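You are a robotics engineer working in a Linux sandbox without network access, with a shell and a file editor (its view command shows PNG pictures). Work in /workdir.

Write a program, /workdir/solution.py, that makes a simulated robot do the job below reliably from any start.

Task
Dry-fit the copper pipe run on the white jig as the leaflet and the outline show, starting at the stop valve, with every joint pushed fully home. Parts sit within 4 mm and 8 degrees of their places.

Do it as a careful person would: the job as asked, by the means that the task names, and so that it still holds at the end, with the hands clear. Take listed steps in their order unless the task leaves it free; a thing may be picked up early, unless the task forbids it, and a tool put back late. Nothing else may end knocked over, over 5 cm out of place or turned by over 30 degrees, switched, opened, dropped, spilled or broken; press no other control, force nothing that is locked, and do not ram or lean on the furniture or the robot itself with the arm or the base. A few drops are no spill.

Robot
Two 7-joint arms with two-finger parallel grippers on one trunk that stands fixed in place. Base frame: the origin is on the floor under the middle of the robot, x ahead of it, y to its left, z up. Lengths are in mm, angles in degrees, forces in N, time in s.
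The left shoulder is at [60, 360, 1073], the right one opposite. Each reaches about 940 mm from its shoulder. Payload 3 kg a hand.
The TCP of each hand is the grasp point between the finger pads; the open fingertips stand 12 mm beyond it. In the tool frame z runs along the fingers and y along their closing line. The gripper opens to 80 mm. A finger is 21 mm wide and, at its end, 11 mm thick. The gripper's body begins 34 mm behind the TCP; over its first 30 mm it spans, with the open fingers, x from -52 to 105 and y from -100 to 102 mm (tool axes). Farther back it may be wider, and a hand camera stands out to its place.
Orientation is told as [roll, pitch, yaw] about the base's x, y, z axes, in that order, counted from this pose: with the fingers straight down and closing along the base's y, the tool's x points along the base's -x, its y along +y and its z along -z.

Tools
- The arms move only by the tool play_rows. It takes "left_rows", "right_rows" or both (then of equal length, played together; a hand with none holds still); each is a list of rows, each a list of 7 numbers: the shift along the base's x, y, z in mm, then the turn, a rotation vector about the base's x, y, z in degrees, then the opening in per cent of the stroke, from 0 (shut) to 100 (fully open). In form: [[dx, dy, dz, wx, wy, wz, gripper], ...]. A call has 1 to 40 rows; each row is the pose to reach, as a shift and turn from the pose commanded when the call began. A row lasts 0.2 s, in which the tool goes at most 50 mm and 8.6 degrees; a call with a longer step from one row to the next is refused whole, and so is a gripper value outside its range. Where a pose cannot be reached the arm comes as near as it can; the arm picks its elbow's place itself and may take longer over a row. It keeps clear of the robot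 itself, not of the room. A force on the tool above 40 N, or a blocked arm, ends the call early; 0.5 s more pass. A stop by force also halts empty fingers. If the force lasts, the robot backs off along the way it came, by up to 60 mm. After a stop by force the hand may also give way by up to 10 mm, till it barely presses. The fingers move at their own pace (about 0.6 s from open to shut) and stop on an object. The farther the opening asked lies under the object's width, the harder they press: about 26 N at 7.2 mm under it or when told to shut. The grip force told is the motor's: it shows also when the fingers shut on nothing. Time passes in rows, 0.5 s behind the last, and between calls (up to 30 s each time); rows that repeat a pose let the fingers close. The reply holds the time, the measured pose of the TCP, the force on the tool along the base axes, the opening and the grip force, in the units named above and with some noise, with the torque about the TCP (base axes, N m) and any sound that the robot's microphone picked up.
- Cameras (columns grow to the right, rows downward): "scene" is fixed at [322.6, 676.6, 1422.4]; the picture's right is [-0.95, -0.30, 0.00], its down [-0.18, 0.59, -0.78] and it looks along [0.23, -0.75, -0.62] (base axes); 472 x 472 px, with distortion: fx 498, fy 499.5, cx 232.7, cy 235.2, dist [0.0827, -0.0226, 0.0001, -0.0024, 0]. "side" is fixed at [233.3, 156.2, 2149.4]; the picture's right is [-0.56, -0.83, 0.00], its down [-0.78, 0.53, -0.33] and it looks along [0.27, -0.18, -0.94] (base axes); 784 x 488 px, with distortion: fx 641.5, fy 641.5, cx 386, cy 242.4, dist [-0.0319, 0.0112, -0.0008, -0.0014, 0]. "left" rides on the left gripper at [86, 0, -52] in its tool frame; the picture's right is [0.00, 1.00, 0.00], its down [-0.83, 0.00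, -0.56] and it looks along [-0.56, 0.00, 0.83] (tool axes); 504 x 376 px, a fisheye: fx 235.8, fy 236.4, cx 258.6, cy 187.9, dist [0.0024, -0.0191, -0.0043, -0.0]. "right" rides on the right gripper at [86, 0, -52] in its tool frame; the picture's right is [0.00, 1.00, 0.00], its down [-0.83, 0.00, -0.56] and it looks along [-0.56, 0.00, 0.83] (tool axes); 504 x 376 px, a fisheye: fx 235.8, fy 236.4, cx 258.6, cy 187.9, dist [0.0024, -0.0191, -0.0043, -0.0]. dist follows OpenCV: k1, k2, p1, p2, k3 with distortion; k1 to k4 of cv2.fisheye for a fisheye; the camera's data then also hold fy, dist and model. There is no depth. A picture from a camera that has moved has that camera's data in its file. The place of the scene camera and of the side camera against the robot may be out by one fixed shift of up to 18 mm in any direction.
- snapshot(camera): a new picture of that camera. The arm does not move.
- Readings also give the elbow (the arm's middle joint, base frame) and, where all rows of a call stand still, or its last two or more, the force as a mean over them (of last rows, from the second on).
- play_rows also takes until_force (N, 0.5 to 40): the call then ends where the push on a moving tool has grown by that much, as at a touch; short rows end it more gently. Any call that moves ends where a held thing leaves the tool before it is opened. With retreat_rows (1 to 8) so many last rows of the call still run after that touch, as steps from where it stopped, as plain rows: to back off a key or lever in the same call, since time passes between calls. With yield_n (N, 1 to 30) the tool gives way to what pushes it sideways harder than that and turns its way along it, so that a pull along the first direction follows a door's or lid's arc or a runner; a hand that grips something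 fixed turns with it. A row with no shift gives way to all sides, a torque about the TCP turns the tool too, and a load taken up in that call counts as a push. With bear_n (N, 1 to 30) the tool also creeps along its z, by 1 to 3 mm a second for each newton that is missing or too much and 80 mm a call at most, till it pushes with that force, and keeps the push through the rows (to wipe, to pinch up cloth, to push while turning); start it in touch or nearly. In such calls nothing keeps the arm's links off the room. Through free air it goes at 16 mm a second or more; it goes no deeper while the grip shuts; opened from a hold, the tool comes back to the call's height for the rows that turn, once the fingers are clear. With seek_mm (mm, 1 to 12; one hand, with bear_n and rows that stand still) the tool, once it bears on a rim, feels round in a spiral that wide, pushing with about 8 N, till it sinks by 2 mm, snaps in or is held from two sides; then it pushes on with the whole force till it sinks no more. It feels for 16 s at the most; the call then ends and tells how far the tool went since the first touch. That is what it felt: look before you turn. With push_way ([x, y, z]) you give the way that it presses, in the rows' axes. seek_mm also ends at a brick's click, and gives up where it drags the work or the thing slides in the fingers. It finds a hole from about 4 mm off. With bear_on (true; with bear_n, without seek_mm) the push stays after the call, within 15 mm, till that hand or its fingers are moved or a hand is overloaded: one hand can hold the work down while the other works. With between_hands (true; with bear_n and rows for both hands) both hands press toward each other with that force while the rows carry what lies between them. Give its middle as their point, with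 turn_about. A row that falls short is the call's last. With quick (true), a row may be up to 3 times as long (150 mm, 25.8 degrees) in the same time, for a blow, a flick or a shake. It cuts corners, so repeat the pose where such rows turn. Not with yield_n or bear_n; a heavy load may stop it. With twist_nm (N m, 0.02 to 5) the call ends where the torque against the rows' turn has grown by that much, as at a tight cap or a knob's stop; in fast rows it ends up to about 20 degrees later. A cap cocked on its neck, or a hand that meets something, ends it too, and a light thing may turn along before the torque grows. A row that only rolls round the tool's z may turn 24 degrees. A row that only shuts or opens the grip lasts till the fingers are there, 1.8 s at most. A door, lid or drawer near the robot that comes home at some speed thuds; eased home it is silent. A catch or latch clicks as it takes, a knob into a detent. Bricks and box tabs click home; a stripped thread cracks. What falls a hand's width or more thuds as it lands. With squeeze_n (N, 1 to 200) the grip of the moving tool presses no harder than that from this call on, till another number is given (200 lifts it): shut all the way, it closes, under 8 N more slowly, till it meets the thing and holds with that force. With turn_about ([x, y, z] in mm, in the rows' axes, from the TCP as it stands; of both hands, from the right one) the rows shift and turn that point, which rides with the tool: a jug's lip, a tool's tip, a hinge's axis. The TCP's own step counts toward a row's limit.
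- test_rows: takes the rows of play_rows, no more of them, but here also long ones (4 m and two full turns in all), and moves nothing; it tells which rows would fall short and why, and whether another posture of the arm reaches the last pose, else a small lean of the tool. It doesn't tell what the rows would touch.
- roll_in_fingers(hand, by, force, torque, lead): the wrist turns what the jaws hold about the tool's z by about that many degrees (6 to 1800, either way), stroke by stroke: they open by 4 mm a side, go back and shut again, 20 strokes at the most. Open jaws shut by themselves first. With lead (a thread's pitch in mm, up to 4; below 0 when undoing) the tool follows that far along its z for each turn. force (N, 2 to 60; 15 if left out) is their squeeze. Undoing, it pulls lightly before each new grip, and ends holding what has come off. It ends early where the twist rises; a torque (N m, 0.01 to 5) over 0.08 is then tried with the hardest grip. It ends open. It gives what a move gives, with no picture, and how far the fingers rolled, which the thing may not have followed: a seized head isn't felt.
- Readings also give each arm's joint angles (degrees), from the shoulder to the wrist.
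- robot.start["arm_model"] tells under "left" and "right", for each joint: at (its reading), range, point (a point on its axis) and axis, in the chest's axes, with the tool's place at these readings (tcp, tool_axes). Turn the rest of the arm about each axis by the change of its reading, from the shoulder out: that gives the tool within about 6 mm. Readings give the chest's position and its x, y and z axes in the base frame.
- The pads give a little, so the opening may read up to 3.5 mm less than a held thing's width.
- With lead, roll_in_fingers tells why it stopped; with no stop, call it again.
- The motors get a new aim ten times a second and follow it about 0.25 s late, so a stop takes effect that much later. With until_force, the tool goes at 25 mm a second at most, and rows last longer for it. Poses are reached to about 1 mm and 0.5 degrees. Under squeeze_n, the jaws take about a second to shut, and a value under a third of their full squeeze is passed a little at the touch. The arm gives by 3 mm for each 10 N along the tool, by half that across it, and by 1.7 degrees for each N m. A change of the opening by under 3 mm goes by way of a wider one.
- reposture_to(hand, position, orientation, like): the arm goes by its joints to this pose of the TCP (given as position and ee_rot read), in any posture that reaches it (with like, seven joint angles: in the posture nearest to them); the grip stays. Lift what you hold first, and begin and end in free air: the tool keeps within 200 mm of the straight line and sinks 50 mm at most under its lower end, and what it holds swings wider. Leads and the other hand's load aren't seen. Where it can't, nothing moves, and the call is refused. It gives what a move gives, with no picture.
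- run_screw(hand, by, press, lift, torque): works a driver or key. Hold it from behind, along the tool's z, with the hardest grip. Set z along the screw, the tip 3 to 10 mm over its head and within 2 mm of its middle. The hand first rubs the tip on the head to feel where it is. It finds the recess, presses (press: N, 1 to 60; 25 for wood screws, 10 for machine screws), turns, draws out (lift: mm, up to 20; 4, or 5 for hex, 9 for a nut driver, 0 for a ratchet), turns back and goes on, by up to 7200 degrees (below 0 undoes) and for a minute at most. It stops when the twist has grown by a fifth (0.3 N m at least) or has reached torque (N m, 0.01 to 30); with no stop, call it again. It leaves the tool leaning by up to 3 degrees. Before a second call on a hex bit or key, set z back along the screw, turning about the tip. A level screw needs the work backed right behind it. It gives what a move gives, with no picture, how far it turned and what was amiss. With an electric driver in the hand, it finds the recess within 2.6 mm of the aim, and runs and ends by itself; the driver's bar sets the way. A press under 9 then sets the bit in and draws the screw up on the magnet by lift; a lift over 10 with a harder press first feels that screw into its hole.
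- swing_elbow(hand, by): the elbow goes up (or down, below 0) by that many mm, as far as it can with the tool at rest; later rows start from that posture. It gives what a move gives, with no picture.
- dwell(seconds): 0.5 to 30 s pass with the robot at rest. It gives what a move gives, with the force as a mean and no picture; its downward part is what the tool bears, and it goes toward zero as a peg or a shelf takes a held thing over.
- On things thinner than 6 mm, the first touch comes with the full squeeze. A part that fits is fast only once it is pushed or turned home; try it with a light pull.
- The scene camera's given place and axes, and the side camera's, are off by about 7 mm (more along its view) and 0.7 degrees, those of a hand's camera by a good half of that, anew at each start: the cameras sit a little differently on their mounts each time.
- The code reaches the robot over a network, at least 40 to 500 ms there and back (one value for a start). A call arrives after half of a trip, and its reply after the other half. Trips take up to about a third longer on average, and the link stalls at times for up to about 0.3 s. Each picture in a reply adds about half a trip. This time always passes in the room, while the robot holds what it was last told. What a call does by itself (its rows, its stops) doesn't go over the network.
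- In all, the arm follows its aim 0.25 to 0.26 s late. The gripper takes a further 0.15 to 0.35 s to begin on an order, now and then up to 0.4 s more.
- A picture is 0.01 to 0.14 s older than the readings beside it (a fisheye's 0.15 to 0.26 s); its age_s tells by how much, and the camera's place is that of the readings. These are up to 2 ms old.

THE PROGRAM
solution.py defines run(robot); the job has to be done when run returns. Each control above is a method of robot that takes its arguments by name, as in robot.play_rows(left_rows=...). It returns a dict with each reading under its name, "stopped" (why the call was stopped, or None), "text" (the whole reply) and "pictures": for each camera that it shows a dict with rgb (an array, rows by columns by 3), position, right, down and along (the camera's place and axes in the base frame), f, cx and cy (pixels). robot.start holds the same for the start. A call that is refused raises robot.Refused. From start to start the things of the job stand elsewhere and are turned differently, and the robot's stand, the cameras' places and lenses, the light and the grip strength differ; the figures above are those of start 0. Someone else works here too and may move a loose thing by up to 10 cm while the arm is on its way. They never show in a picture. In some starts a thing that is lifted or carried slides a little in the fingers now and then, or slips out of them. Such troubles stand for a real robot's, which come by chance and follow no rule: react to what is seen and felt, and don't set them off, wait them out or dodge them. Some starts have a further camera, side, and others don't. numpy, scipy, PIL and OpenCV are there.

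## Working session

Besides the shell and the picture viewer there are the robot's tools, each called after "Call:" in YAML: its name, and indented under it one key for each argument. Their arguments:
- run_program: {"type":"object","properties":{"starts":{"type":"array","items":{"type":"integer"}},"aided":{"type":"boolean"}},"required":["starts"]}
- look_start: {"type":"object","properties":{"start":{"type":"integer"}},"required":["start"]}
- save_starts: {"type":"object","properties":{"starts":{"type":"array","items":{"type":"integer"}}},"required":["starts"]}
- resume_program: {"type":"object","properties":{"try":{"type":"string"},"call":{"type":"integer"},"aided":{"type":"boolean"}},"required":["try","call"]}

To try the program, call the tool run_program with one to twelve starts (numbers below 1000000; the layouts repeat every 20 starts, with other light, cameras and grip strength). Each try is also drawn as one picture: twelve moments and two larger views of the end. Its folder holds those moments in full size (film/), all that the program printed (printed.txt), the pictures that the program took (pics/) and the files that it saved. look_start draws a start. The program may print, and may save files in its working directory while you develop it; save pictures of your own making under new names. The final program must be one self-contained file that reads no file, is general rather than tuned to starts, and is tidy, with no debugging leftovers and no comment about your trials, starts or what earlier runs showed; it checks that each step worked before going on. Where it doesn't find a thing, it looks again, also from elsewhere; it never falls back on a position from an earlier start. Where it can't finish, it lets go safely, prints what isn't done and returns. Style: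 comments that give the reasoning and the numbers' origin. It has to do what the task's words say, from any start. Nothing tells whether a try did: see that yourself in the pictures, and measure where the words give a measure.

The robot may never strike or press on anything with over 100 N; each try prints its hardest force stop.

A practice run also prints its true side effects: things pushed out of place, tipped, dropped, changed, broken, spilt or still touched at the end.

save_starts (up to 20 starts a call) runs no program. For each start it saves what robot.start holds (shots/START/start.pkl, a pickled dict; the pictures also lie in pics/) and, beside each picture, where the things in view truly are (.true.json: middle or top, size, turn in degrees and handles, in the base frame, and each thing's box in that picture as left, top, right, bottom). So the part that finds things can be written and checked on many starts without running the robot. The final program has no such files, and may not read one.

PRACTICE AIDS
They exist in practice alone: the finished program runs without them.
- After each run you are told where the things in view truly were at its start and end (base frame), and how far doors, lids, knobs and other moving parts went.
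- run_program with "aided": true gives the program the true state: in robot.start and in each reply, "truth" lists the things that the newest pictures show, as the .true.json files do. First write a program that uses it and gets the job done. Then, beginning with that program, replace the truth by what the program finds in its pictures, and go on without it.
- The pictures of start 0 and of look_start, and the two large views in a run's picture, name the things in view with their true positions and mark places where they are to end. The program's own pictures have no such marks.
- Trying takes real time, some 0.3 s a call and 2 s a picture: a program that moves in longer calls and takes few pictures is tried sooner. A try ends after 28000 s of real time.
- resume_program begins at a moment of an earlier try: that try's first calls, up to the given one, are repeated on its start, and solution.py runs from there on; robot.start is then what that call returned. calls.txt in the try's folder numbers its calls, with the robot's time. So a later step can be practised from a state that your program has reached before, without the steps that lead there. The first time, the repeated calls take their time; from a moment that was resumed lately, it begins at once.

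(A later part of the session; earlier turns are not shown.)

```bash
cd /workdir && cat src/z_dbg.py; cat dev/mock.py; cat dev/mall.sh; cat ed.py; cat dev/st.py; ls runs; nproc
```

```text
# ===== development hooks
import pickle, time, traceback, sys
LOG = []; _me = [None]; _truth = [[]]
def _fmt(T): return np.r_[T[:3, 3], Rotation.from_matrix(T[:3, :3]).as_euler('xyz', degrees=True)].round(1).tolist()
def _fmt_tool(T): return _fmt(T @ DOWNWARD)
def _s(a):
    if isinstance(a, np.ndarray): return str(_fmt(a) if a.shape == (4, 4) else a.round(1).tolist()).replace(',', '')
    return f'{a:.2f}' if isinstance(a, (float, np.floating)) else str(a)
def _true_of(kind, point):
    key = kind.name.split()[0] if kind.is_pipe else kind.name.split()[-1]
    c = [t for t in _truth[0] if key in t['name'].split() and 'centre' in t]
    return min(c, key=lambda t: norm(np.array(t['centre']) - point), default=None)
_out = open('trace.txt', 'w')
def say(*a): print(*map(_s, a), file=_out, flush=True)
def note(*a):
    extra = []; me = _me[0]
    if a[0] == 'hold':
        T = me.arm.tool @ inv(me.grasp); t = _true_of(me.held.kind, carry(T, me.held.kind.middle)); extra = ['#', len(LOG) - 4]
        if t: extra += ['true', (np.array(t['centre']) - carry(T, me.held.kind.middle)) @ me.arm.tool[:3, :3], t['tilt']]
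    if a[0] == 'seen':
        k = STEPS[a[1]].kind; m = carry(me.site.drawn(a[1]), k.middle); t = _true_of(k, m); extra = ['#', len(LOG) - 3]
        if t: extra += ['true', np.array(t['centre']) - m, t['yaw'] % 90]
    say('  ', *a, *extra)
_print = print
def print(*a, **k):
    _print(*a, **k)
    if 'file' not in k: say(f'{_now[0]:.0f}s PRINT', *a)
_now = [0, 0]; _last = ['']
_read = Arm.read
def _r(self, reply):
    _read(self, reply); _now[0] = reply['time']; _last[0] = reply['text']
    ex = [k for k in reply if 'lean' in k or 'sound' in k or 'heard' in k]
    if ex: say('   !!', reply['time'], {k: reply[k] for k in ex})
    if DEBUG.get('calls'): say('      .', reply['time'], self.side[0], _fmt_tool(self.tool), self.width, reply[self.side + '_force'], (self.stopped or '')[:70], self.joints.round().astype(int).tolist(), np.round(reply[self.side + "_elbow"]))
Arm.read = _r
_vinit = View.__init__
VIEWS = []
def _vi(self, *a, **k):
    _vinit(self, *a, **k); self.id = len(VIEWS); VIEWS.append((a, k))
View.__init__ = _vi
_fit = fit
def fit(kind, start, views, others, pivot, spread, reach=6):
    T, q = _fit(kind, start, views, others, pivot, spread, reach)
    f = sys._getframe(1)
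    while f.f_code.co_name.startswith('<'): f = f.f_back
    who = f.f_code.co_name
    if who not in ('take_stock', 'rate'):
        LOG.append(dict(who=who, kind=kind.name, start=start, views=[v.id for v in views], others=[np.float32(o) for o in others], pivot=pivot, spread=spread, reach=reach, T=T, q=q, t=_now[0]))
        if who in ('pick',): say('   pick #', len(LOG) - 1, q, inv(pivot) @ T @ inv(start) @ pivot)
    return T, q
def _wrap(name, after):
    f = getattr(Fitter, name)
    def g(self, *a, **k):
        t = time.process_time(); r = f(self, *a, **k); s = after(self, r, *a)
        say(f'{_now[0]:.0f}s {name} [{time.process_time() - t:.0f}]', *s)
        return r
    setattr(Fitter, name, g)
def _meas(s, r, p):
    t = _true_of(p.kind, p.middle())
    return (p.kind.name, p.T, LOG[-1]['q'], '#', len(LOG) - 1, *(['true', np.array(t['centre']) - p.middle(), t['yaw'], t['tilt']] if t else []))
_wrap('survey_jig', lambda s, r, a: (s.site.jig, *[x for a in s.arms for x in (a.mount, a.white.round(2).tolist())]))
_wrap('survey_table', lambda s, r, a: (*[x for p, n, e in s.site.walls for x in (carry(inv(s.site.jig), p), n.round(2).tolist(), e - s.site.jig[1, 3])], inv(s.site.jig) @ s.site.boards[1][0], s.site.boards[1][2]))
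_wrap('take_stock', lambda s, r, *a: [len(s.site.loose) + len(s.site.placed), 'v', len(VIEWS) - 1] + [f'{p.kind.name[:4]}({p.T[0,3]:.0f},{p.T[1,3]:.0f},{heading(p.T[:3,0]):.0f})' for p in s.site.loose])
_wrap('measure', _meas)
_wrap('plan', lambda s, r, p, n, sl=0: (n, sl, r[0].side, r[1].tool @ DOWNWARD, 'at', r[2] @ DOWNWARD, *(['relay', r[3] @ DOWNWARD] if r[3] is not None else [])))
_wrap('grip', lambda s, r, *a: [s.arm.width])
_wrap('insert', lambda s, r, n: [n])
_wrap('adjust', lambda s, r, *a: [*a, s.arm.side, s.arm.tool @ DOWNWARD])
_wrap('finish', lambda s, r: [])
_wrap('topple', lambda s, r, p: [p.T])
_adj = Fitter.adjust
def _adj2(self, *a):
    try: return _adj(self, *a)
    except Trouble as e: say('   ADJUST FAILED', *a, e); raise
Fitter.adjust = _adj2
_re = Arm.right_elbow
def _re2(self):
    j = self.joints; _re(self)
    if self.joints is not j and DEBUG.get('elbow'): say('   elbow', self.side[0], j.round().astype(int), self.joints.round().astype(int))
Arm.right_elbow = _re2
_cal = calibrate
def calibrate(jig, shots):
    r = _cal(jig, shots); say('cal', jig, [s[0] for s in shots]); LOG.append(dict(who='cal', jig=jig, shots=shots, r=r)); return r
class _Robot:
    def __init__(self, robot): self.__dict__['r'] = robot
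    def __getattr__(self, k): return getattr(self.r, k)
    def snapshot(self, **k):
        r = self.r.snapshot(**k); t = r.get('truth') or []
        _truth[0] = t if isinstance(t, list) else [x for v in t.values() for x in v]
        return r
def run(robot):
    try:
        _me[0] = Fitter(_Robot(robot)); _me[0].run()
    except Exception as e:
        print(repr(e), [(f.name, f.lineno) for f in traceback.extract_tb(e.__traceback__)][2:]); print(_last[0][:300])
    finally: pickle.dump((VIEWS, LOG), open('log.pkl', 'wb'))
"""kinematic mock: python dev/mock.py K [seed]"""
import sys;sys.path.insert(0,'dev')
import S,pickle,time,traceback; import numpy as np
from numpy.linalg import norm,inv
from t1 import truth
K=int(sys.argv[1]); rng=np.random.default_rng(int(sys.argv[2]) if len(sys.argv)>2 else 0); VERB=len(sys.argv)>3
JIG={0:(662,161),1:(662,61),2:(612,111),3:(562,11),4:(512,111),5:(562,161),6:(612,161),7:(512,111),8:(712,61),9:(612,161),10:(512,61),11:(512,111),12:(612,161),13:(562,11),14:(562,161),15:(562,161),16:(712,111),17:(612,161),18:(512,161),19:(712,161)}
jig=S.level(*JIG[K%20],752); tr=truth(K)
KINDS={'short':S.SHORT,'medium':S.MEDIUM,'long':S.LONG,'tee':S.TEE,'elbow':S.ELBOW,'end':S.STOP_END,'adaptor':S.ADAPTOR,'cap':S.CAP}
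pipes=[t for t in tr if t['name'].endswith('copper pipe')]; byaw=pipes[0]['yaw']+90
board=S.level(*np.mean([t['centre'] for t in pipes],0)[:2],754,byaw)@S.pose((-87,0,0)); size=np.array([305.,340])
leaf=[t for t in tr if 'leaflet' in t['name']]
lf=S.level(*leaf[0]['centre'][:2],740,leaf[0]['yaw']+90)@S.pose((-96.5,0,0)) if leaf else jig@S.level(rng.uniform(165,180),-170,-12,rng.uniform(-4,4))
leaflet=S.Wall(lf[:3,3],lf[:3,:3]@S.unit(np.array([-1,0,.36])),lf[1,3]-(210 if leaf else 300)); wall=S.Wall(S.carry(jig,(0,-696,-12)),np.array([0,1.,0]))
world=S.Site(jig); world.boards.append((board,-size/2,size/2)); world.walls=[wall]
for t in tr:
    k=next((KINDS[w] for w in t['name'].split() if w in KINDS),None)
    if k and 'board' not in t['name'] and 'leaflet' not in t['name']:
        yaw=t['yaw']+90 if k.is_pipe else t['yaw']-90 if k.is_round else t['yaw']
        T=S.level(*t['centre'],yaw)@S.pose(-k.middle*(1,1,0)); world.loose.append(S.Part(k,world.lay(k,T[:2,3],yaw)))
        if not k.is_round and t['tilt']>3: world.loose[-1].T=S.shifted(world.loose[-1].T,(0,0,-6))@S.pose(turn=np.array([1,-1,0])*t['tilt']*.707)
world.add_rails()
worst={}; cur=['']
def mark(name,v):
    if v<worst.get(name,(1e9,))[0]: worst[name]=(round(float(v)),cur[0],[f.name for f in traceback.extract_stack() if f.filename.endswith('S.py')][-5:-1])
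def caps(a):
    T,_,el=a.chain(a.joints); w=a.wrist(T)[0]
    return np.vstack([np.linspace(el,w,5),S.carry(T,[(0,0,-70),(0,0,-150),(0,0,-230)])])
class Robot:
    class Refused(Exception): pass
    def __init__(s):
        s.start=pickle.load(open(f'shots/{K%20}/start.pkl','rb')); s.t=0; s.A={k:S.Arm(s,k) for k in ('left','right')}
        for k,a in s.A.items(): a.tool=a.chain(a.joints)[0]; a.aim=a.tool
        s.start=dict(s.start,**s.reply())
    def reply(s,stopped=None):
        r=dict(time=s.t,stopped=stopped,text='')
        for k,a in s.A.items():
            r[k+'_position']=a.tool[:3,3]; r[k+'_ee_rot']=S.Rotation.from_matrix((a.tool@S.DOWNWARD)[:3,:3]).as_euler('xyz',degrees=True)
            r[k+'_width']=a.width; r[k+'_joint angles']=a.joints; r[k+'_force']=np.zeros(3)
        return r
    def watch(s,a,fast):
        T,_,el=a.chain(a.joints); lo,hi=a.model['range'].T
        mark('elbow-wall',(el-wall[0])@wall[1]-120); mark('wrist-wall',(a.wrist(T)[0]-wall[0])@wall[1]-105)
        mark('limit',np.minimum(a.joints-lo,hi-a.joints).min())
        corners=S.carry(T,S.hand_boxes(a.width)[:,S.CORNERS,range(3)].reshape(-1,3))
        mark('hand-wall',((corners-wall[0])@wall[1]).min())
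        c=corners[(corners[:,2]<1005)&(corners[:,1]>leaflet.end)]
        if len(c): mark('hand-leaflet',((c-leaflet[0])@leaflet[1]).min())
        o=s.A['left' if a.side=='right' else 'right']; mark('hands',norm(caps(a)[:,None]-caps(o),axis=2).min())
        if fast and f.site and f.site.loose and T[2,3]<900:
            ob=f.site.obstacles(); w=f.site.walls; f.site.walls=[]
            mark('room',f.site.clearance(T,a.width,ob)); f.site.walls=w
            if f.held and a.side==f.arm.side:
                c=S.carry(T@inv(f.grasp),f.held.kind.cloud[::6]); near=ob[(abs(ob[:,:2]-T[:2,3])<130).all(1),:3]
                if len(near) and c[:,2].min()>775: mark('load',S.cKDTree(near).query(c)[0].min())
    def ik(s,a,T):
        lo,hi=a.model['range'].T; q=a.joints
        for _ in range(6):
            P,J,_=a.chain(q); e=np.r_[(T-P)[:3,3],S.turn_between(P,T)]
            if norm(e)<.05: break
            free=np.ones(7)
            for _ in range(3):
                M=J*free; d=M.T@np.linalg.solve(M@M.T+.01*np.eye(6),e); over=((q+d<lo)|(q+d>hi))&(free>0)
                if not over.any(): break
                free[over]=0
            q=np.clip(q+d*min(1,15/(abs(d).max()+1e-9)),lo,hi)
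        a.joints=q; a.tool=a.chain(q)[0]
    def play_rows(s,left_rows=None,right_rows=None,**o):
        a=s.A['left' if left_rows else 'right']; rows=np.array(left_rows or right_rows); A=a.aim; d=np.diff(np.vstack([np.zeros(7),rows]),axis=0)
        assert len(rows)<=40 and norm(d[:,:3],axis=1).max()<50 and 0<=rows[:,6].min() and rows[:,6].max()<=100,rows
        for r,dd in zip(rows,d):
            T=S.pose(turn=r[3:6])@A; T[:3,3]=A[:3,3]+r[:3]
            assert norm(S.turn_between(a.aim,T))<8.6
            a.aim=T; s.t+=.2
            if norm(dd[:6])>0 and ('until_force' not in o or r is rows[-1] or (r==rows[-1]).all()): s.ik(a,T); s.watch(a,norm(dd[:3])>11)
            a.width=r[6]*.8 if r[6]>0 else gripw[0]-2
        s.t+=.8
        return s.reply()
    def reposture_to(s,hand,position,orientation,like):
        a=s.A[hand]; a.joints=np.clip(like,*a.model['range'].T); s.ik(a,a.aim); s.watch(a,False); s.t+=2; count['repost']+=1; return s.reply()
    def dwell(s,seconds): s.t+=seconds+.3; return s.reply()
gripw=[0]; count=S.Counter()
class V:
    def __init__(s,arm): s.place=s.reported=arm.tool@S.CAMERA; s.hand=[]; s.maps={}; s.data={'rgb':0}; count['look']+=1
    def plan(s,*a): return np.full((4,3),100),np.ones(4,bool)
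S.Arm.look=lambda s,b=():V(s)
S.View=lambda d:None
S.find_jig=lambda v,h:(1,jig); S.locate=lambda v,j:(0,0); S.calibrate=lambda j,sh:(print('shots',len(sh)) if len(sh)<18 else 0,(jig,[np.eye(4)]*2))[1]
S.find_board=lambda v,t:(board,size,wall); S.find_leaflet=lambda v,t:[leaflet]
S.filling=lambda *a:1; S.hollowness=lambda *a:0; S.note=lambda *a:None
S.resting_pose=lambda site,p,v:(p,.8)
def fit(kind,start,*a,**k):
    fr=sys._getframe(1)
    while fr.f_code.co_name.startswith('<'): fr=fr.f_back
    if fr.f_code.co_name=='measure':
        p=fr.f_locals['part']; return p.T,.8*(kind is p.kind)
    return start,.8
S.fit=fit
def stock(s,view,centre,half=200):
    if not s.site.loose and not s.site.placed: s.site.loose=list(world.loose)
S.Fitter.take_stock=stock
_feel=S.Arm.feel
def feel(s,shift,force,pace=1):
    who=sys._getframe(1).f_code.co_name; shift=np.array(shift,float); L=norm(shift); u=shift/L; free=1e9
    if who=='lay_down': free=(s.tool@inv(f.grasp))[2,3]-752-f.held.kind.rest
    if who=='push': free=(f.site.goal(num[0])-s.tool@inv(f.grasp))[:3,3]@u
    if who=='adjust': free=0
    if free>1e-2: _feel(s,u*min(L,free),force,pace)
    return free<L
S.Arm.feel=feel
num=[0]
def wrap(name,pre=None,post=None):
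    g=getattr(S.Fitter,name)
    def h(s,*a,**k):
        if pre: pre(*a)
        t=time.process_time()
        try: r=g(s,*a,**k)
        finally: cpu[name]+=time.process_time()-t
        if post: post(r,*a)
        return r
    setattr(S.Fitter,name,h)
cpu=S.Counter(); plans=[]
wrap('grip',lambda t,w,n:gripw.__setitem__(0,w))
wrap('do_step',lambda n,a:(num.__setitem__(0,n),cur.__setitem__(0,n)))
wrap('finish',lambda:cur.__setitem__(0,'fin'))
wrap('plan',post=lambda r,p,n,sl=0:plans.append(f"{n}{r[0].side[0]}{'>' if r[3] is not None else ''}{'/'*(r[1].width==37)}{'!'*sl}"))
wrap('viewpoint'); wrap('adjust')
_ca=S.Arm.check_arrival
def ca(s):
    T=s.aim
    try: _ca(s)
    except S.Trouble: print('  REACH',cur[0],s.side,[x.name for x in traceback.extract_stack() if x.filename.endswith('S.py')][-6:],np.r_[T[:3,3],S.Rotation.from_matrix((T@S.DOWNWARD)[:3,:3]).as_euler('xyz',degrees=True)].round(),s.joints.round(),s.strain(T)); raise
S.Arm.check_arrival=ca
_adj=S.Fitter.adjust
def adj(s,*a):
    try: return _adj(s,*a)
    except S.Trouble as e: print('  adjust',a,e); raise
S.Fitter.adjust=adj
R=Robot(); f=S.Fitter(R)
_fin=S.Fitter.finish
def fin(s):
    for n in S.STEPS:
        if ALL: 
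            try: s.adjust(n,3)
            except S.Trouble: pass
    _fin(s)
ALL=True; S.Fitter.finish=fin
if __name__=='__main__':
    S.Fitter.look_over=lambda s,*a:sys.exit('FAILED '+' '.join(plans)); print('==',K,JIG[K%20]); t0=time.process_time(); f.run()
    print(' '.join(plans),f'| sim {R.t:.0f}s cpu {time.process_time()-t0:.0f}',dict(count),{k:round(v) for k,v in cpu.items() if k in('plan','viewpoint','adjust')})
    lim={'elbow-wall':30,'wrist-wall':10,'limit':2,'hand-wall':6,'hand-leaflet':5,'hands':230,'room':2,'load':5}
    print({k:v[0] for k,v in worst.items()})
    for k,v in worst.items():
        if v[0]<lim[k]: print('  !!',k,v)
export OMP_NUM_THREADS=1 OPENBLAS_NUM_THREADS=1; mkdir -p /tmp/mk; cd /workdir
echo "$@" | tr ' ' '\n' | xargs -P2 -I{} sh -c 'python dev/mock.py {} > /tmp/mk/{} 2>&1'
for k in "$@"; do cat /tmp/mk/$k | cut -c1-330; done
def rep(f,a,b,n=1):
    p='src/'+[x for x in __import__('os').listdir('src') if x.startswith(f)][0]; s=open(p).read()
    assert s.count(a)>=1,('missing',a[:60]); assert n==0 or s.count(a)==n,('many',a[:60],s.count(a))
    open(p,'w').write(s.replace(a,b))
def between(f,a,b,new):
    p='src/'+[x for x in __import__('os').listdir('src') if x.startswith(f)][0]; s=open(p).read()
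    i=s.index(a); j=s.index(b,i); open(p,'w').write(s[:i]+new+s[j:])
"""blocked attempts before each insertion, per step"""
import sys,re,collections
tab=collections.defaultdict(list)
for run in sys.argv[1:]:
    n=0; last=None
    for l in open(f'/workdir/runs/{run}/trace.txt'):
        if l.startswith('   blocked'): n+=1
        if l.startswith('   in ['): last=l.split('[')[1].split()[0]
        m=re.search(r's insert \[\d+\] (\d+)',l)
        if m: tab[int(m.group(1))].append(f'{n}/{float(last):.0f}'); n=0
for k in sorted(tab): print(k,' '.join(tab[k]))
003_start0
004_start0
005_start10
006_start10
007_start10
008_start10
009_start10
010_start0
011_start4
012_start4
013_start4
014_start0
014_start4
015_start4
016_start0
016_start19
016_start3
016_start4
017_start19
018_start0
019_start0
020_start4
021_start0
021_start18
021_start19
021_start3
021_start4
021_start8
022_start3
023_start3
024_start2
025_start22
026_start2
027_start0
027_start18
027_start19
027_start3
027_start8
028_start0
029_start1
029_start2
029_start5
029_start6
029_start7
029_start8
030_start5
2
```

```bash
cd /workdir && for r in 029_start8 029_start5; do echo == $r; grep -E "adjust|ADJUST|seen|PRINT|insert" runs/$r/trace.txt | cut -c1-170 | tail -62; done; cat dev/x2.py; ls runs/029_start8
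```

```text
== 029_start8
1120s adjust [1] 4 right [712.0 -8.5 801.1 0.0 -0.0 90.3]
   seen 5 0.76 gap -0.96 [0.9 -0.1 -0.1 0.1 -0.0 0.2] # 195 true [-0.4 0.3 1.2] 0.00
1213s insert [1] 10
   seen 10 0.99 gap -1.05 [-1.7 -0.8 -0.0 -0.0 -0.0 0.2] # 217 true [-2.5 -0.7 0.2] 0.00
1306s insert [1] 11
   seen 11 0.84 gap 7.59 [6.6 -2.2 -0.0 0.1 0.0 -0.9] # 235 true [6.5 -1.0 0.2] 0.00
1333s adjust [1] 11 10.59 right [798.6 -49.9 796.9 -0.2 28.0 -179.9]
   seen 11 0.74 gap -0.29 [-1.4 -1.8 -0.0 -0.0 -0.0 -2.8] # 239 true [-1.5 -1.0 1.2] 88.00
1367s adjust [1] 4 right [711.9 -7.7 801.7 0.1 -0.1 89.9]
   seen 11 0.83 gap -0.72 [-0.3 -2.2 -0.0 -0.0 0.0 -2.3] # 243 true [0.5 -2.0 0.2] 89.00
   seen 11 0.88 gap 0.10 [-0.4 -1.7 -0.1 -0.0 0.0 -1.5] # 278 true [0.5 -2.0 0.2] 89.00
1576s insert [2] 12
   seen 12 0.80 gap -0.71 [-0.1 -2.4 -0.0 -0.1 0.0 -0.8] # 287 true [0.3 -2.1 0.2] 0.00
1728s PRINT Step 13: the stop end isn't where it was.
   seen 12 0.87 gap -0.70 [0.1 -2.3 0.0 -0.1 0.0 -0.5] # 319 true [0.3 -2.1 0.2] 0.00
1808s insert [1] 13
   seen 13 0.87 gap 0.01 [0.5 -2.4 -0.0 -0.1 -0.0 -0.2] # 342 true [0.4 -2.9 1.2] 5.00
   ADJUST FAILED 10 the left arm didn't get there: stopped in row 2 (left hand): the force on the tool passed its limit at 40 N (the readings are from after the stop); th
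1870s adjust [8] 6 left [704.6 -100.3 803.0 11.8 -9.6 -92.0]
   seen 7 0.88 gap 1.93 [-0.4 -0.5 -0.0 0.0 0.0 0.8] # 346 true [-0.0 -1.3 0.2] 1.00
1991s PRINT Step 14: the right arm didn't get there: stopped in row 13 (right hand): the held thing left the tool; the commanded pose is now the measured one.
2023s adjust [2] 10 right [754.0 -61.9 801.0 0.2 10.0 180.0]
2051s adjust [1] 6 right [711.5 -109.8 800.9 0.2 -0.0 90.3]
   seen 7 0.81 gap 0.86 [1.1 -0.5 -0.0 0.0 0.0 0.3] # 363 true [1.0 -0.3 0.2] 1.00
2148s insert [1] 14
   seen 14 0.93 gap -0.83 [3.6 -0.8 0.0 0.0 0.0 1.1] # 384 true [2.0 -1.0 1.2] 0.00
2227s insert [1] 15
   seen 15 0.82 gap -0.90 [3.4 -1.5 -0.0 0.0 -0.0 -0.9] # 407 true [1.8 -0.9 0.2] 0.00
   seen 15 0.75 gap -0.72 [3.2 -1.3 -0.0 0.0 -0.0 -1.3] # 444 true [1.8 -0.9 0.2] 0.00
2404s insert [2] 16
   seen 16 0.98 gap -0.57 [3.2 -1.5 0.0 -0.0 -0.0 0.3] # 453 true [2.3 -0.9 0.2] 0.00
2438s adjust [1] 6 0 right [712.1 -109.3 801.4 0.0 -0.0 90.2]
2460s adjust [1] 4 0 right [712.7 -8.2 800.8 -0.3 0.1 90.0]
   seen 3 0.87 gap 0.17 [1.2 -0.2 -0.0 -0.0 -0.0 -0.0] # 456 true [0.2 -0.2 1.2] 89.00
   seen 5 0.74 gap -0.57 [0.3 0.3 -0.1 0.1 0.0 0.0] # 460 true [-0.4 0.3 1.2] 0.00
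   seen 7 0.90 gap -0.48 [2.6 0.4 -0.0 0.0 0.0 2.7] # 464 true [1.0 -0.3 1.2] 2.00
   seen 9 0.74 gap -0.91 [1.0 0.1 -0.0 0.0 -0.1 0.2] # 468 true [0.1 -0.1 0.2] 0.00
   seen 11 0.83 gap -0.23 [0.5 -0.8 -0.0 0.0 -0.0 -1.0] # 472 true [0.5 -1.0 1.2] 89.00
   seen 13 0.89 gap 0.02 [-0.8 -0.8 -0.0 -0.0 0.0 -0.1] # 476 true [-1.6 0.1 0.2] 80.00
   seen 15 0.82 gap 0.90 [1.4 -1.0 -0.0 -0.0 -0.0 -1.4] # 480 true [1.8 -0.9 0.2] 0.00
   seen 16 1.00 gap -1.25 [2.9 -1.8 0.0 0.0 -0.0 0.7] # 484 true [2.3 -0.9 0.2] 0.00
2533s adjust [2] 6 0 right [712.0 -108.7 801.0 0.1 0.1 90.1]
2559s adjust [1] 14 0 right [663.3 -163.4 801.6 0.0 -0.0 -180.0]
2586s adjust [3] 16 2.10 right [598.7 -156.6 803.1 11.6 9.8 -177.6]
   seen 3 0.81 gap 0.02 [1.4 -0.0 -0.0 -0.0 -0.0 0.5] # 487 true [0.2 -0.2 1.2] 89.00
   seen 5 0.75 gap -0.76 [0.5 0.5 -0.1 0.1 0.1 -0.2] # 491 true [-0.4 0.3 1.2] 0.00
   seen 7 0.85 gap -0.67 [3.1 0.9 -0.0 0.0 0.0 3.0] # 495 true [2.0 -0.3 1.2] 2.00
   seen 9 0.85 gap -0.75 [1.3 -0.3 -0.0 -0.0 -0.0 -0.5] # 499 true [0.1 -0.1 0.2] 0.00
   seen 11 0.71 gap 0.43 [0.8 -0.4 -0.0 -0.0 0.0 -0.3] # 503 true [0.5 -1.0 1.2] 89.00
   seen 13 0.82 gap -0.33 [-1.4 -1.1 -0.0 -0.0 0.0 1.0] # 507 true [-1.6 0.1 0.2] 89.00
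   seen 15 0.86 gap 0.76 [1.9 -0.5 -0.0 0.0 -0.0 -0.5] # 511 true [1.8 0.1 0.2] 0.00
   seen 16 0.93 gap -2.09 [3.6 -0.2 0.0 0.0 -0.0 0.5] # 515 true [3.3 0.1 0.2] 0.00
2653s adjust [1] 6 0 right [711.8 -109.6 800.8 0.1 -0.0 90.0]
   seen 3 0.82 gap 0.12 [1.1 -0.1 -0.0 -0.0 0.0 0.0] # 518 true [0.2 -0.2 1.2] 0.00
   seen 5 0.74 gap -0.65 [0.5 0.4 -0.1 0.1 0.0 0.7] # 522 true [-0.4 0.3 1.2] 0.00
   seen 7 0.80 gap -0.02 [1.3 -0.1 -0.0 0.0 -0.0 0.6] # 526 true [1.0 -0.3 0.2] 1.00
   seen 9 0.83 gap -0.95 [1.3 0.1 -0.0 0.0 -0.0 1.4] # 530 true [0.1 -0.1 0.2] 0.00
   seen 11 0.84 gap -0.24 [0.6 -0.9 -0.0 -0.0 0.0 -0.6] # 534 true [0.5 -1.0 1.2] 89.00
   seen 13 0.80 gap -0.23 [-0.8 -0.9 -0.0 -0.0 -0.0 -0.9] # 538 true [-1.6 0.1 0.2] 0.00
   seen 15 0.66 gap 0.13 [0.5 -0.6 -0.0 0.0 -0.0 -0.9] # 542 true [0.8 0.1 0.2] 0.00
   seen 16 1.00 gap -1.09 [1.8 -1.2 0.0 -0.0 -0.0 1.0] # 546 true [0.3 -0.9 -0.8] 1.00
2719s PRINT The run is fitted and checked.
== 029_start5
   seen 11 0.90 gap -1.09 [-0.3 -2.9 -0.0 -0.0 -0.0 -2.6] # 456 true [-0.4 -2.0 0.7] 88.00
   seen 13 0.84 gap 0.73 [1.2 -1.2 -0.0 -0.0 -0.0 1.5] # 460 true [0.3 -0.9 -0.3] 89.00
   seen 15 0.77 gap 0.24 [0.8 -0.6 -0.0 0.0 -0.0 -0.4] # 464 true [0.0 -1.2 -0.3] 0.00
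   seen 16 1.00 gap -1.19 [2.9 -1.5 0.0 0.0 -0.0 1.3] # 468 true [1.5 -1.3 -0.3] 0.00
2763s adjust [3] 10 0 right [609.4 38.6 801.4 0.1 0.0 -0.2]
   seen 3 0.81 gap -0.20 [0.8 0.2 -0.0 -0.0 0.0 -0.1] # 471 true [0.1 -0.4 0.7] 0.00
   seen 5 0.81 gap -0.69 [0.3 1.2 -0.1 0.1 0.0 0.1] # 475 true [-0.3 0.2 0.7] 0.00
   seen 7 0.85 gap 0.28 [1.5 0.1 -0.0 0.0 0.0 1.2] # 479 true [0.2 -0.5 -0.3] 1.00
   seen 9 0.75 gap -0.59 [0.9 0.6 -0.0 0.0 -0.0 -1.1] # 483 true [-0.0 0.5 -0.3] 89.00
   seen 11 0.77 gap -0.73 [-0.4 -1.0 -0.0 -0.0 0.0 -2.4] # 487 true [0.6 -1.0 -0.3] 88.00
   seen 13 0.89 gap 3.73 [1.1 3.5 -0.0 -0.1 -0.0 1.9] # 491 true [0.3 3.1 -0.3] 89.00
   seen 15 0.78 gap 0.70 [0.1 0.1 -0.0 -0.0 -0.0 -1.0] # 495 true [0.0 -1.2 -0.3] 0.00
   seen 16 1.00 gap -0.37 [2.1 -0.5 0.0 0.0 -0.1 0.2] # 499 true [0.5 -1.3 -0.3] 0.00
2862s adjust [1] 13 4.93 right [657.3 155.3 802.7 -11.5 -9.7 92.1]
   seen 3 0.82 gap -0.14 [1.3 0.1 -0.0 -0.0 0.0 -0.2] # 502 true [0.1 -0.4 0.7] 0.00
   seen 5 0.65 gap -1.13 [0.5 1.0 -0.0 0.0 -0.0 -0.5] # 506 true [-0.3 0.2 0.7] 0.00
   seen 7 0.82 gap 0.45 [1.8 0.3 -0.0 0.0 -0.0 1.5] # 510 true [0.2 -0.5 -0.3] 1.00
   seen 9 0.87 gap -0.92 [1.4 0.7 -0.0 -0.0 -0.0 0.6] # 514 true [-0.0 0.5 -0.3] 89.00
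   seen 11 0.94 gap -0.64 [0.2 -2.8 -0.0 0.0 0.0 -1.8] # 518 true [0.6 -2.0 -0.3] 88.00
   seen 13 0.87 gap 0.32 [1.4 -1.4 -0.0 -0.0 -0.0 2.4] # 522 true [0.3 -0.9 -0.3] 88.00
   seen 15 0.77 gap 0.13 [0.6 -0.6 -0.0 0.0 -0.0 -0.4] # 526 true [0.0 -1.2 -0.3] 0.00
   seen 16 1.00 gap -1.04 [2.7 -1.7 0.0 0.0 -0.0 0.9] # 530 true [0.5 -1.3 -0.3] 0.00
2953s adjust [1] 6 0 right [561.8 -8.3 801.7 0.0 -0.1 90.0]
   ADJUST FAILED 10 0 the fingers shut to 32 mm on the short pipe
   seen 3 0.77 gap -0.46 [0.8 0.5 -0.0 -0.0 0.0 -0.1] # 533 true [0.1 -0.4 0.7] 0.00
   seen 5 0.82 gap -0.14 [0.6 0.6 -0.1 0.2 0.1 0.9] # 537 true [-0.3 0.2 0.7] 0.00
   seen 7 0.91 gap 0.37 [1.2 0.3 -0.0 0.1 -0.0 1.4] # 541 true [0.2 -0.5 -0.3] 1.00
   seen 9 0.88 gap -0.25 [0.7 1.1 -0.0 -0.0 -0.0 -0.1] # 545 true [-0.0 0.5 -0.3] 89.00
   seen 11 0.87 gap -0.42 [0.0 -1.8 -0.0 0.0 0.0 -1.2] # 549 true [0.6 -2.0 -0.3] 88.00
   seen 13 0.84 gap 0.60 [0.8 -0.7 -0.0 -0.0 -0.0 2.5] # 553 true [0.3 -0.9 -0.3] 88.00
   seen 15 0.77 gap 1.15 [-0.1 0.2 -0.0 -0.0 -0.0 -0.9] # 557 true [0.0 -1.2 -0.3] 0.00
   seen 16 1.00 gap -0.75 [1.9 -0.3 0.0 0.0 -0.1 0.4] # 561 true [0.5 -1.3 -1.3] 0.00
3079s adjust [2] 10 0 right [609.1 38.6 801.2 -0.2 0.0 0.0]
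3116s adjust [3] 16 2.35 right [448.3 -55.5 804.5 -11.6 -9.8 2.2]
   seen 3 0.82 gap -0.42 [0.9 0.4 -0.0 0.0 0.0 -0.0] # 564 true [0.1 -0.4 0.7] 0.00
   seen 5 0.77 gap -0.52 [0.3 0.8 -0.0 0.0 0.0 0.5] # 568 true [-0.3 0.2 0.7] 0.00
   seen 7 0.84 gap -0.54 [2.5 1.2 -0.0 0.0 -0.0 1.9] # 572 true [1.2 0.5 0.7] 1.00
   seen 9 0.72 gap -0.54 [0.9 0.7 -0.0 0.0 -0.0 -0.3] # 576 true [-0.0 0.5 -0.3] 89.00
   seen 11 0.82 gap -0.71 [-0.3 -0.5 -0.0 -0.0 0.1 -1.8] # 580 true [0.6 -1.0 -0.3] 89.00
   seen 13 0.92 gap 0.67 [1.1 0.7 -0.0 -0.1 -0.0 2.0] # 584 true [0.3 0.1 -0.3] 88.00
   seen 15 0.79 gap 0.41 [1.6 0.9 -0.0 -0.0 -0.0 -0.5] # 588 true [2.0 -0.2 -0.3] 1.00
   seen 16 1.00 gap -0.87 [3.3 -0.2 0.0 0.0 -0.0 0.6] # 592 true [1.5 -0.3 -1.3] 1.00
3210s adjust [1] 6 0 right [561.0 -9.4 802.1 -0.5 0.2 89.9]
   seen 3 0.87 gap -0.14 [1.7 0.1 -0.0 -0.0 -0.0 0.0] # 595 true [0.1 -0.4 0.7] 0.00
   seen 5 0.78 gap -1.05 [-0.3 0.7 -0.1 0.1 0.0 0.4] # 599 true [-0.3 0.2 0.7] 0.00
   seen 7 0.84 gap -0.04 [0.5 0.3 -0.0 -0.0 0.0 0.2] # 603 true [-0.8 -0.5 -0.3] 0.00
   seen 9 0.83 gap -0.89 [1.4 0.5 -0.0 0.0 -0.0 -2.8] # 607 true [-0.0 0.5 -0.3] 89.00
   seen 11 0.82 gap 2.38 [2.9 1.9 -0.0 0.0 0.0 3.8] # 611 true [0.6 -1.0 -0.3] 89.00
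   seen 13 0.95 gap -0.11 [1.5 0.4 -0.0 -0.0 0.0 2.6] # 615 true [0.3 0.1 -0.3] 88.00
   seen 15 0.88 gap 0.55 [-0.3 -0.2 -0.0 0.0 -0.0 -0.7] # 619 true [-1.0 -0.2 -0.3] 1.00
   seen 16 0.95 gap -0.84 [1.6 -1.2 0.0 -0.0 -0.0 1.4] # 623 true [-0.5 -1.3 -1.3] 1.00
3304s adjust [3] 10 0 right [609.3 37.9 801.4 0.0 0.1 0.0]
3343s adjust [1] 11 3.58 right [663.4 67.0 801.6 0.0 -0.1 90.0]
   seen 3 0.77 gap -0.01 [1.4 0.0 -0.0 -0.0 0.0 -0.0] # 626 true [0.1 -0.4 0.7] 0.00
   seen 5 0.86 gap -0.91 [-1.1 0.4 -0.1 0.1 0.0 -0.1] # 630 true [-2.3 0.2 0.7] 89.00
   seen 7 0.90 gap 0.36 [0.7 0.1 -0.1 0.0 -0.0 0.3] # 634 true [0.2 -0.5 -0.3] 1.00
   seen 9 0.85 gap -0.72 [1.5 0.4 -0.0 0.0 -0.1 0.2] # 638 true [-0.0 0.5 -0.3] 89.00
   seen 11 0.77 gap -0.70 [-1.4 -1.3 -0.0 0.0 0.0 -2.0] # 642 true [-1.4 -1.0 -0.3] 89.00
   seen 13 0.82 gap 1.38 [1.6 0.7 -0.0 -0.0 -0.0 1.7] # 646 true [1.3 1.1 -0.3] 88.00
   seen 15 0.87 gap 0.26 [0.3 -0.2 -0.0 0.0 -0.0 -1.3] # 650 true [-1.0 -0.2 -0.3] 1.00
   seen 16 0.96 gap -0.54 [1.5 -1.4 0.0 0.0 -0.0 1.3] # 654 true [-0.5 -1.3 -1.3] 1.00
3429s PRINT The run is fitted and checked.

def _run(self):
    self.survey_jig(0); site = self.site; arm = self.arms[1]; self.use(arm); arm.opening = 0
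    for yaw, tip, pitch in ((0, 4.5, 0), (0, 9, 0), (0, 12, 0), (90, 4.5, 0), (90, 12, 0), (-90, 4.5, 0), (0, 4.5, 20)):
      out = []
      for sign in (1, -1):
        T = site.jig @ tool_pose((-64, -225.2 - sign * (16 + 17), tip + 12 + 2 * (pitch > 0)), yaw, pitch)
        self.travel(shifted(T, 20 * UP)); arm.settle(T); rest = arm.force
        hit = arm.feel(site.jig[:3, 1] * sign * 9, 3, pace=.4); arm.play([arm.aim], still=4)
        p = carry(inv(site.jig), arm.tool[:3, 3]); f = abs((arm.force - rest)[1])
        out.append(abs(p[1] + 225.2) - 16); print(yaw, tip, pitch, sign, hit, 'half', round(out[-1], 2), 'force', round(f, 1), 'z', round(p[2] - 12, 1), 'w', arm.width)
        arm.move(T)
      print('   mean', round(np.mean(out), 2))
Fitter.run = _run
calls.txt
film
film.png
log.pkl
pics
printed.txt
solution.py
trace.txt
```

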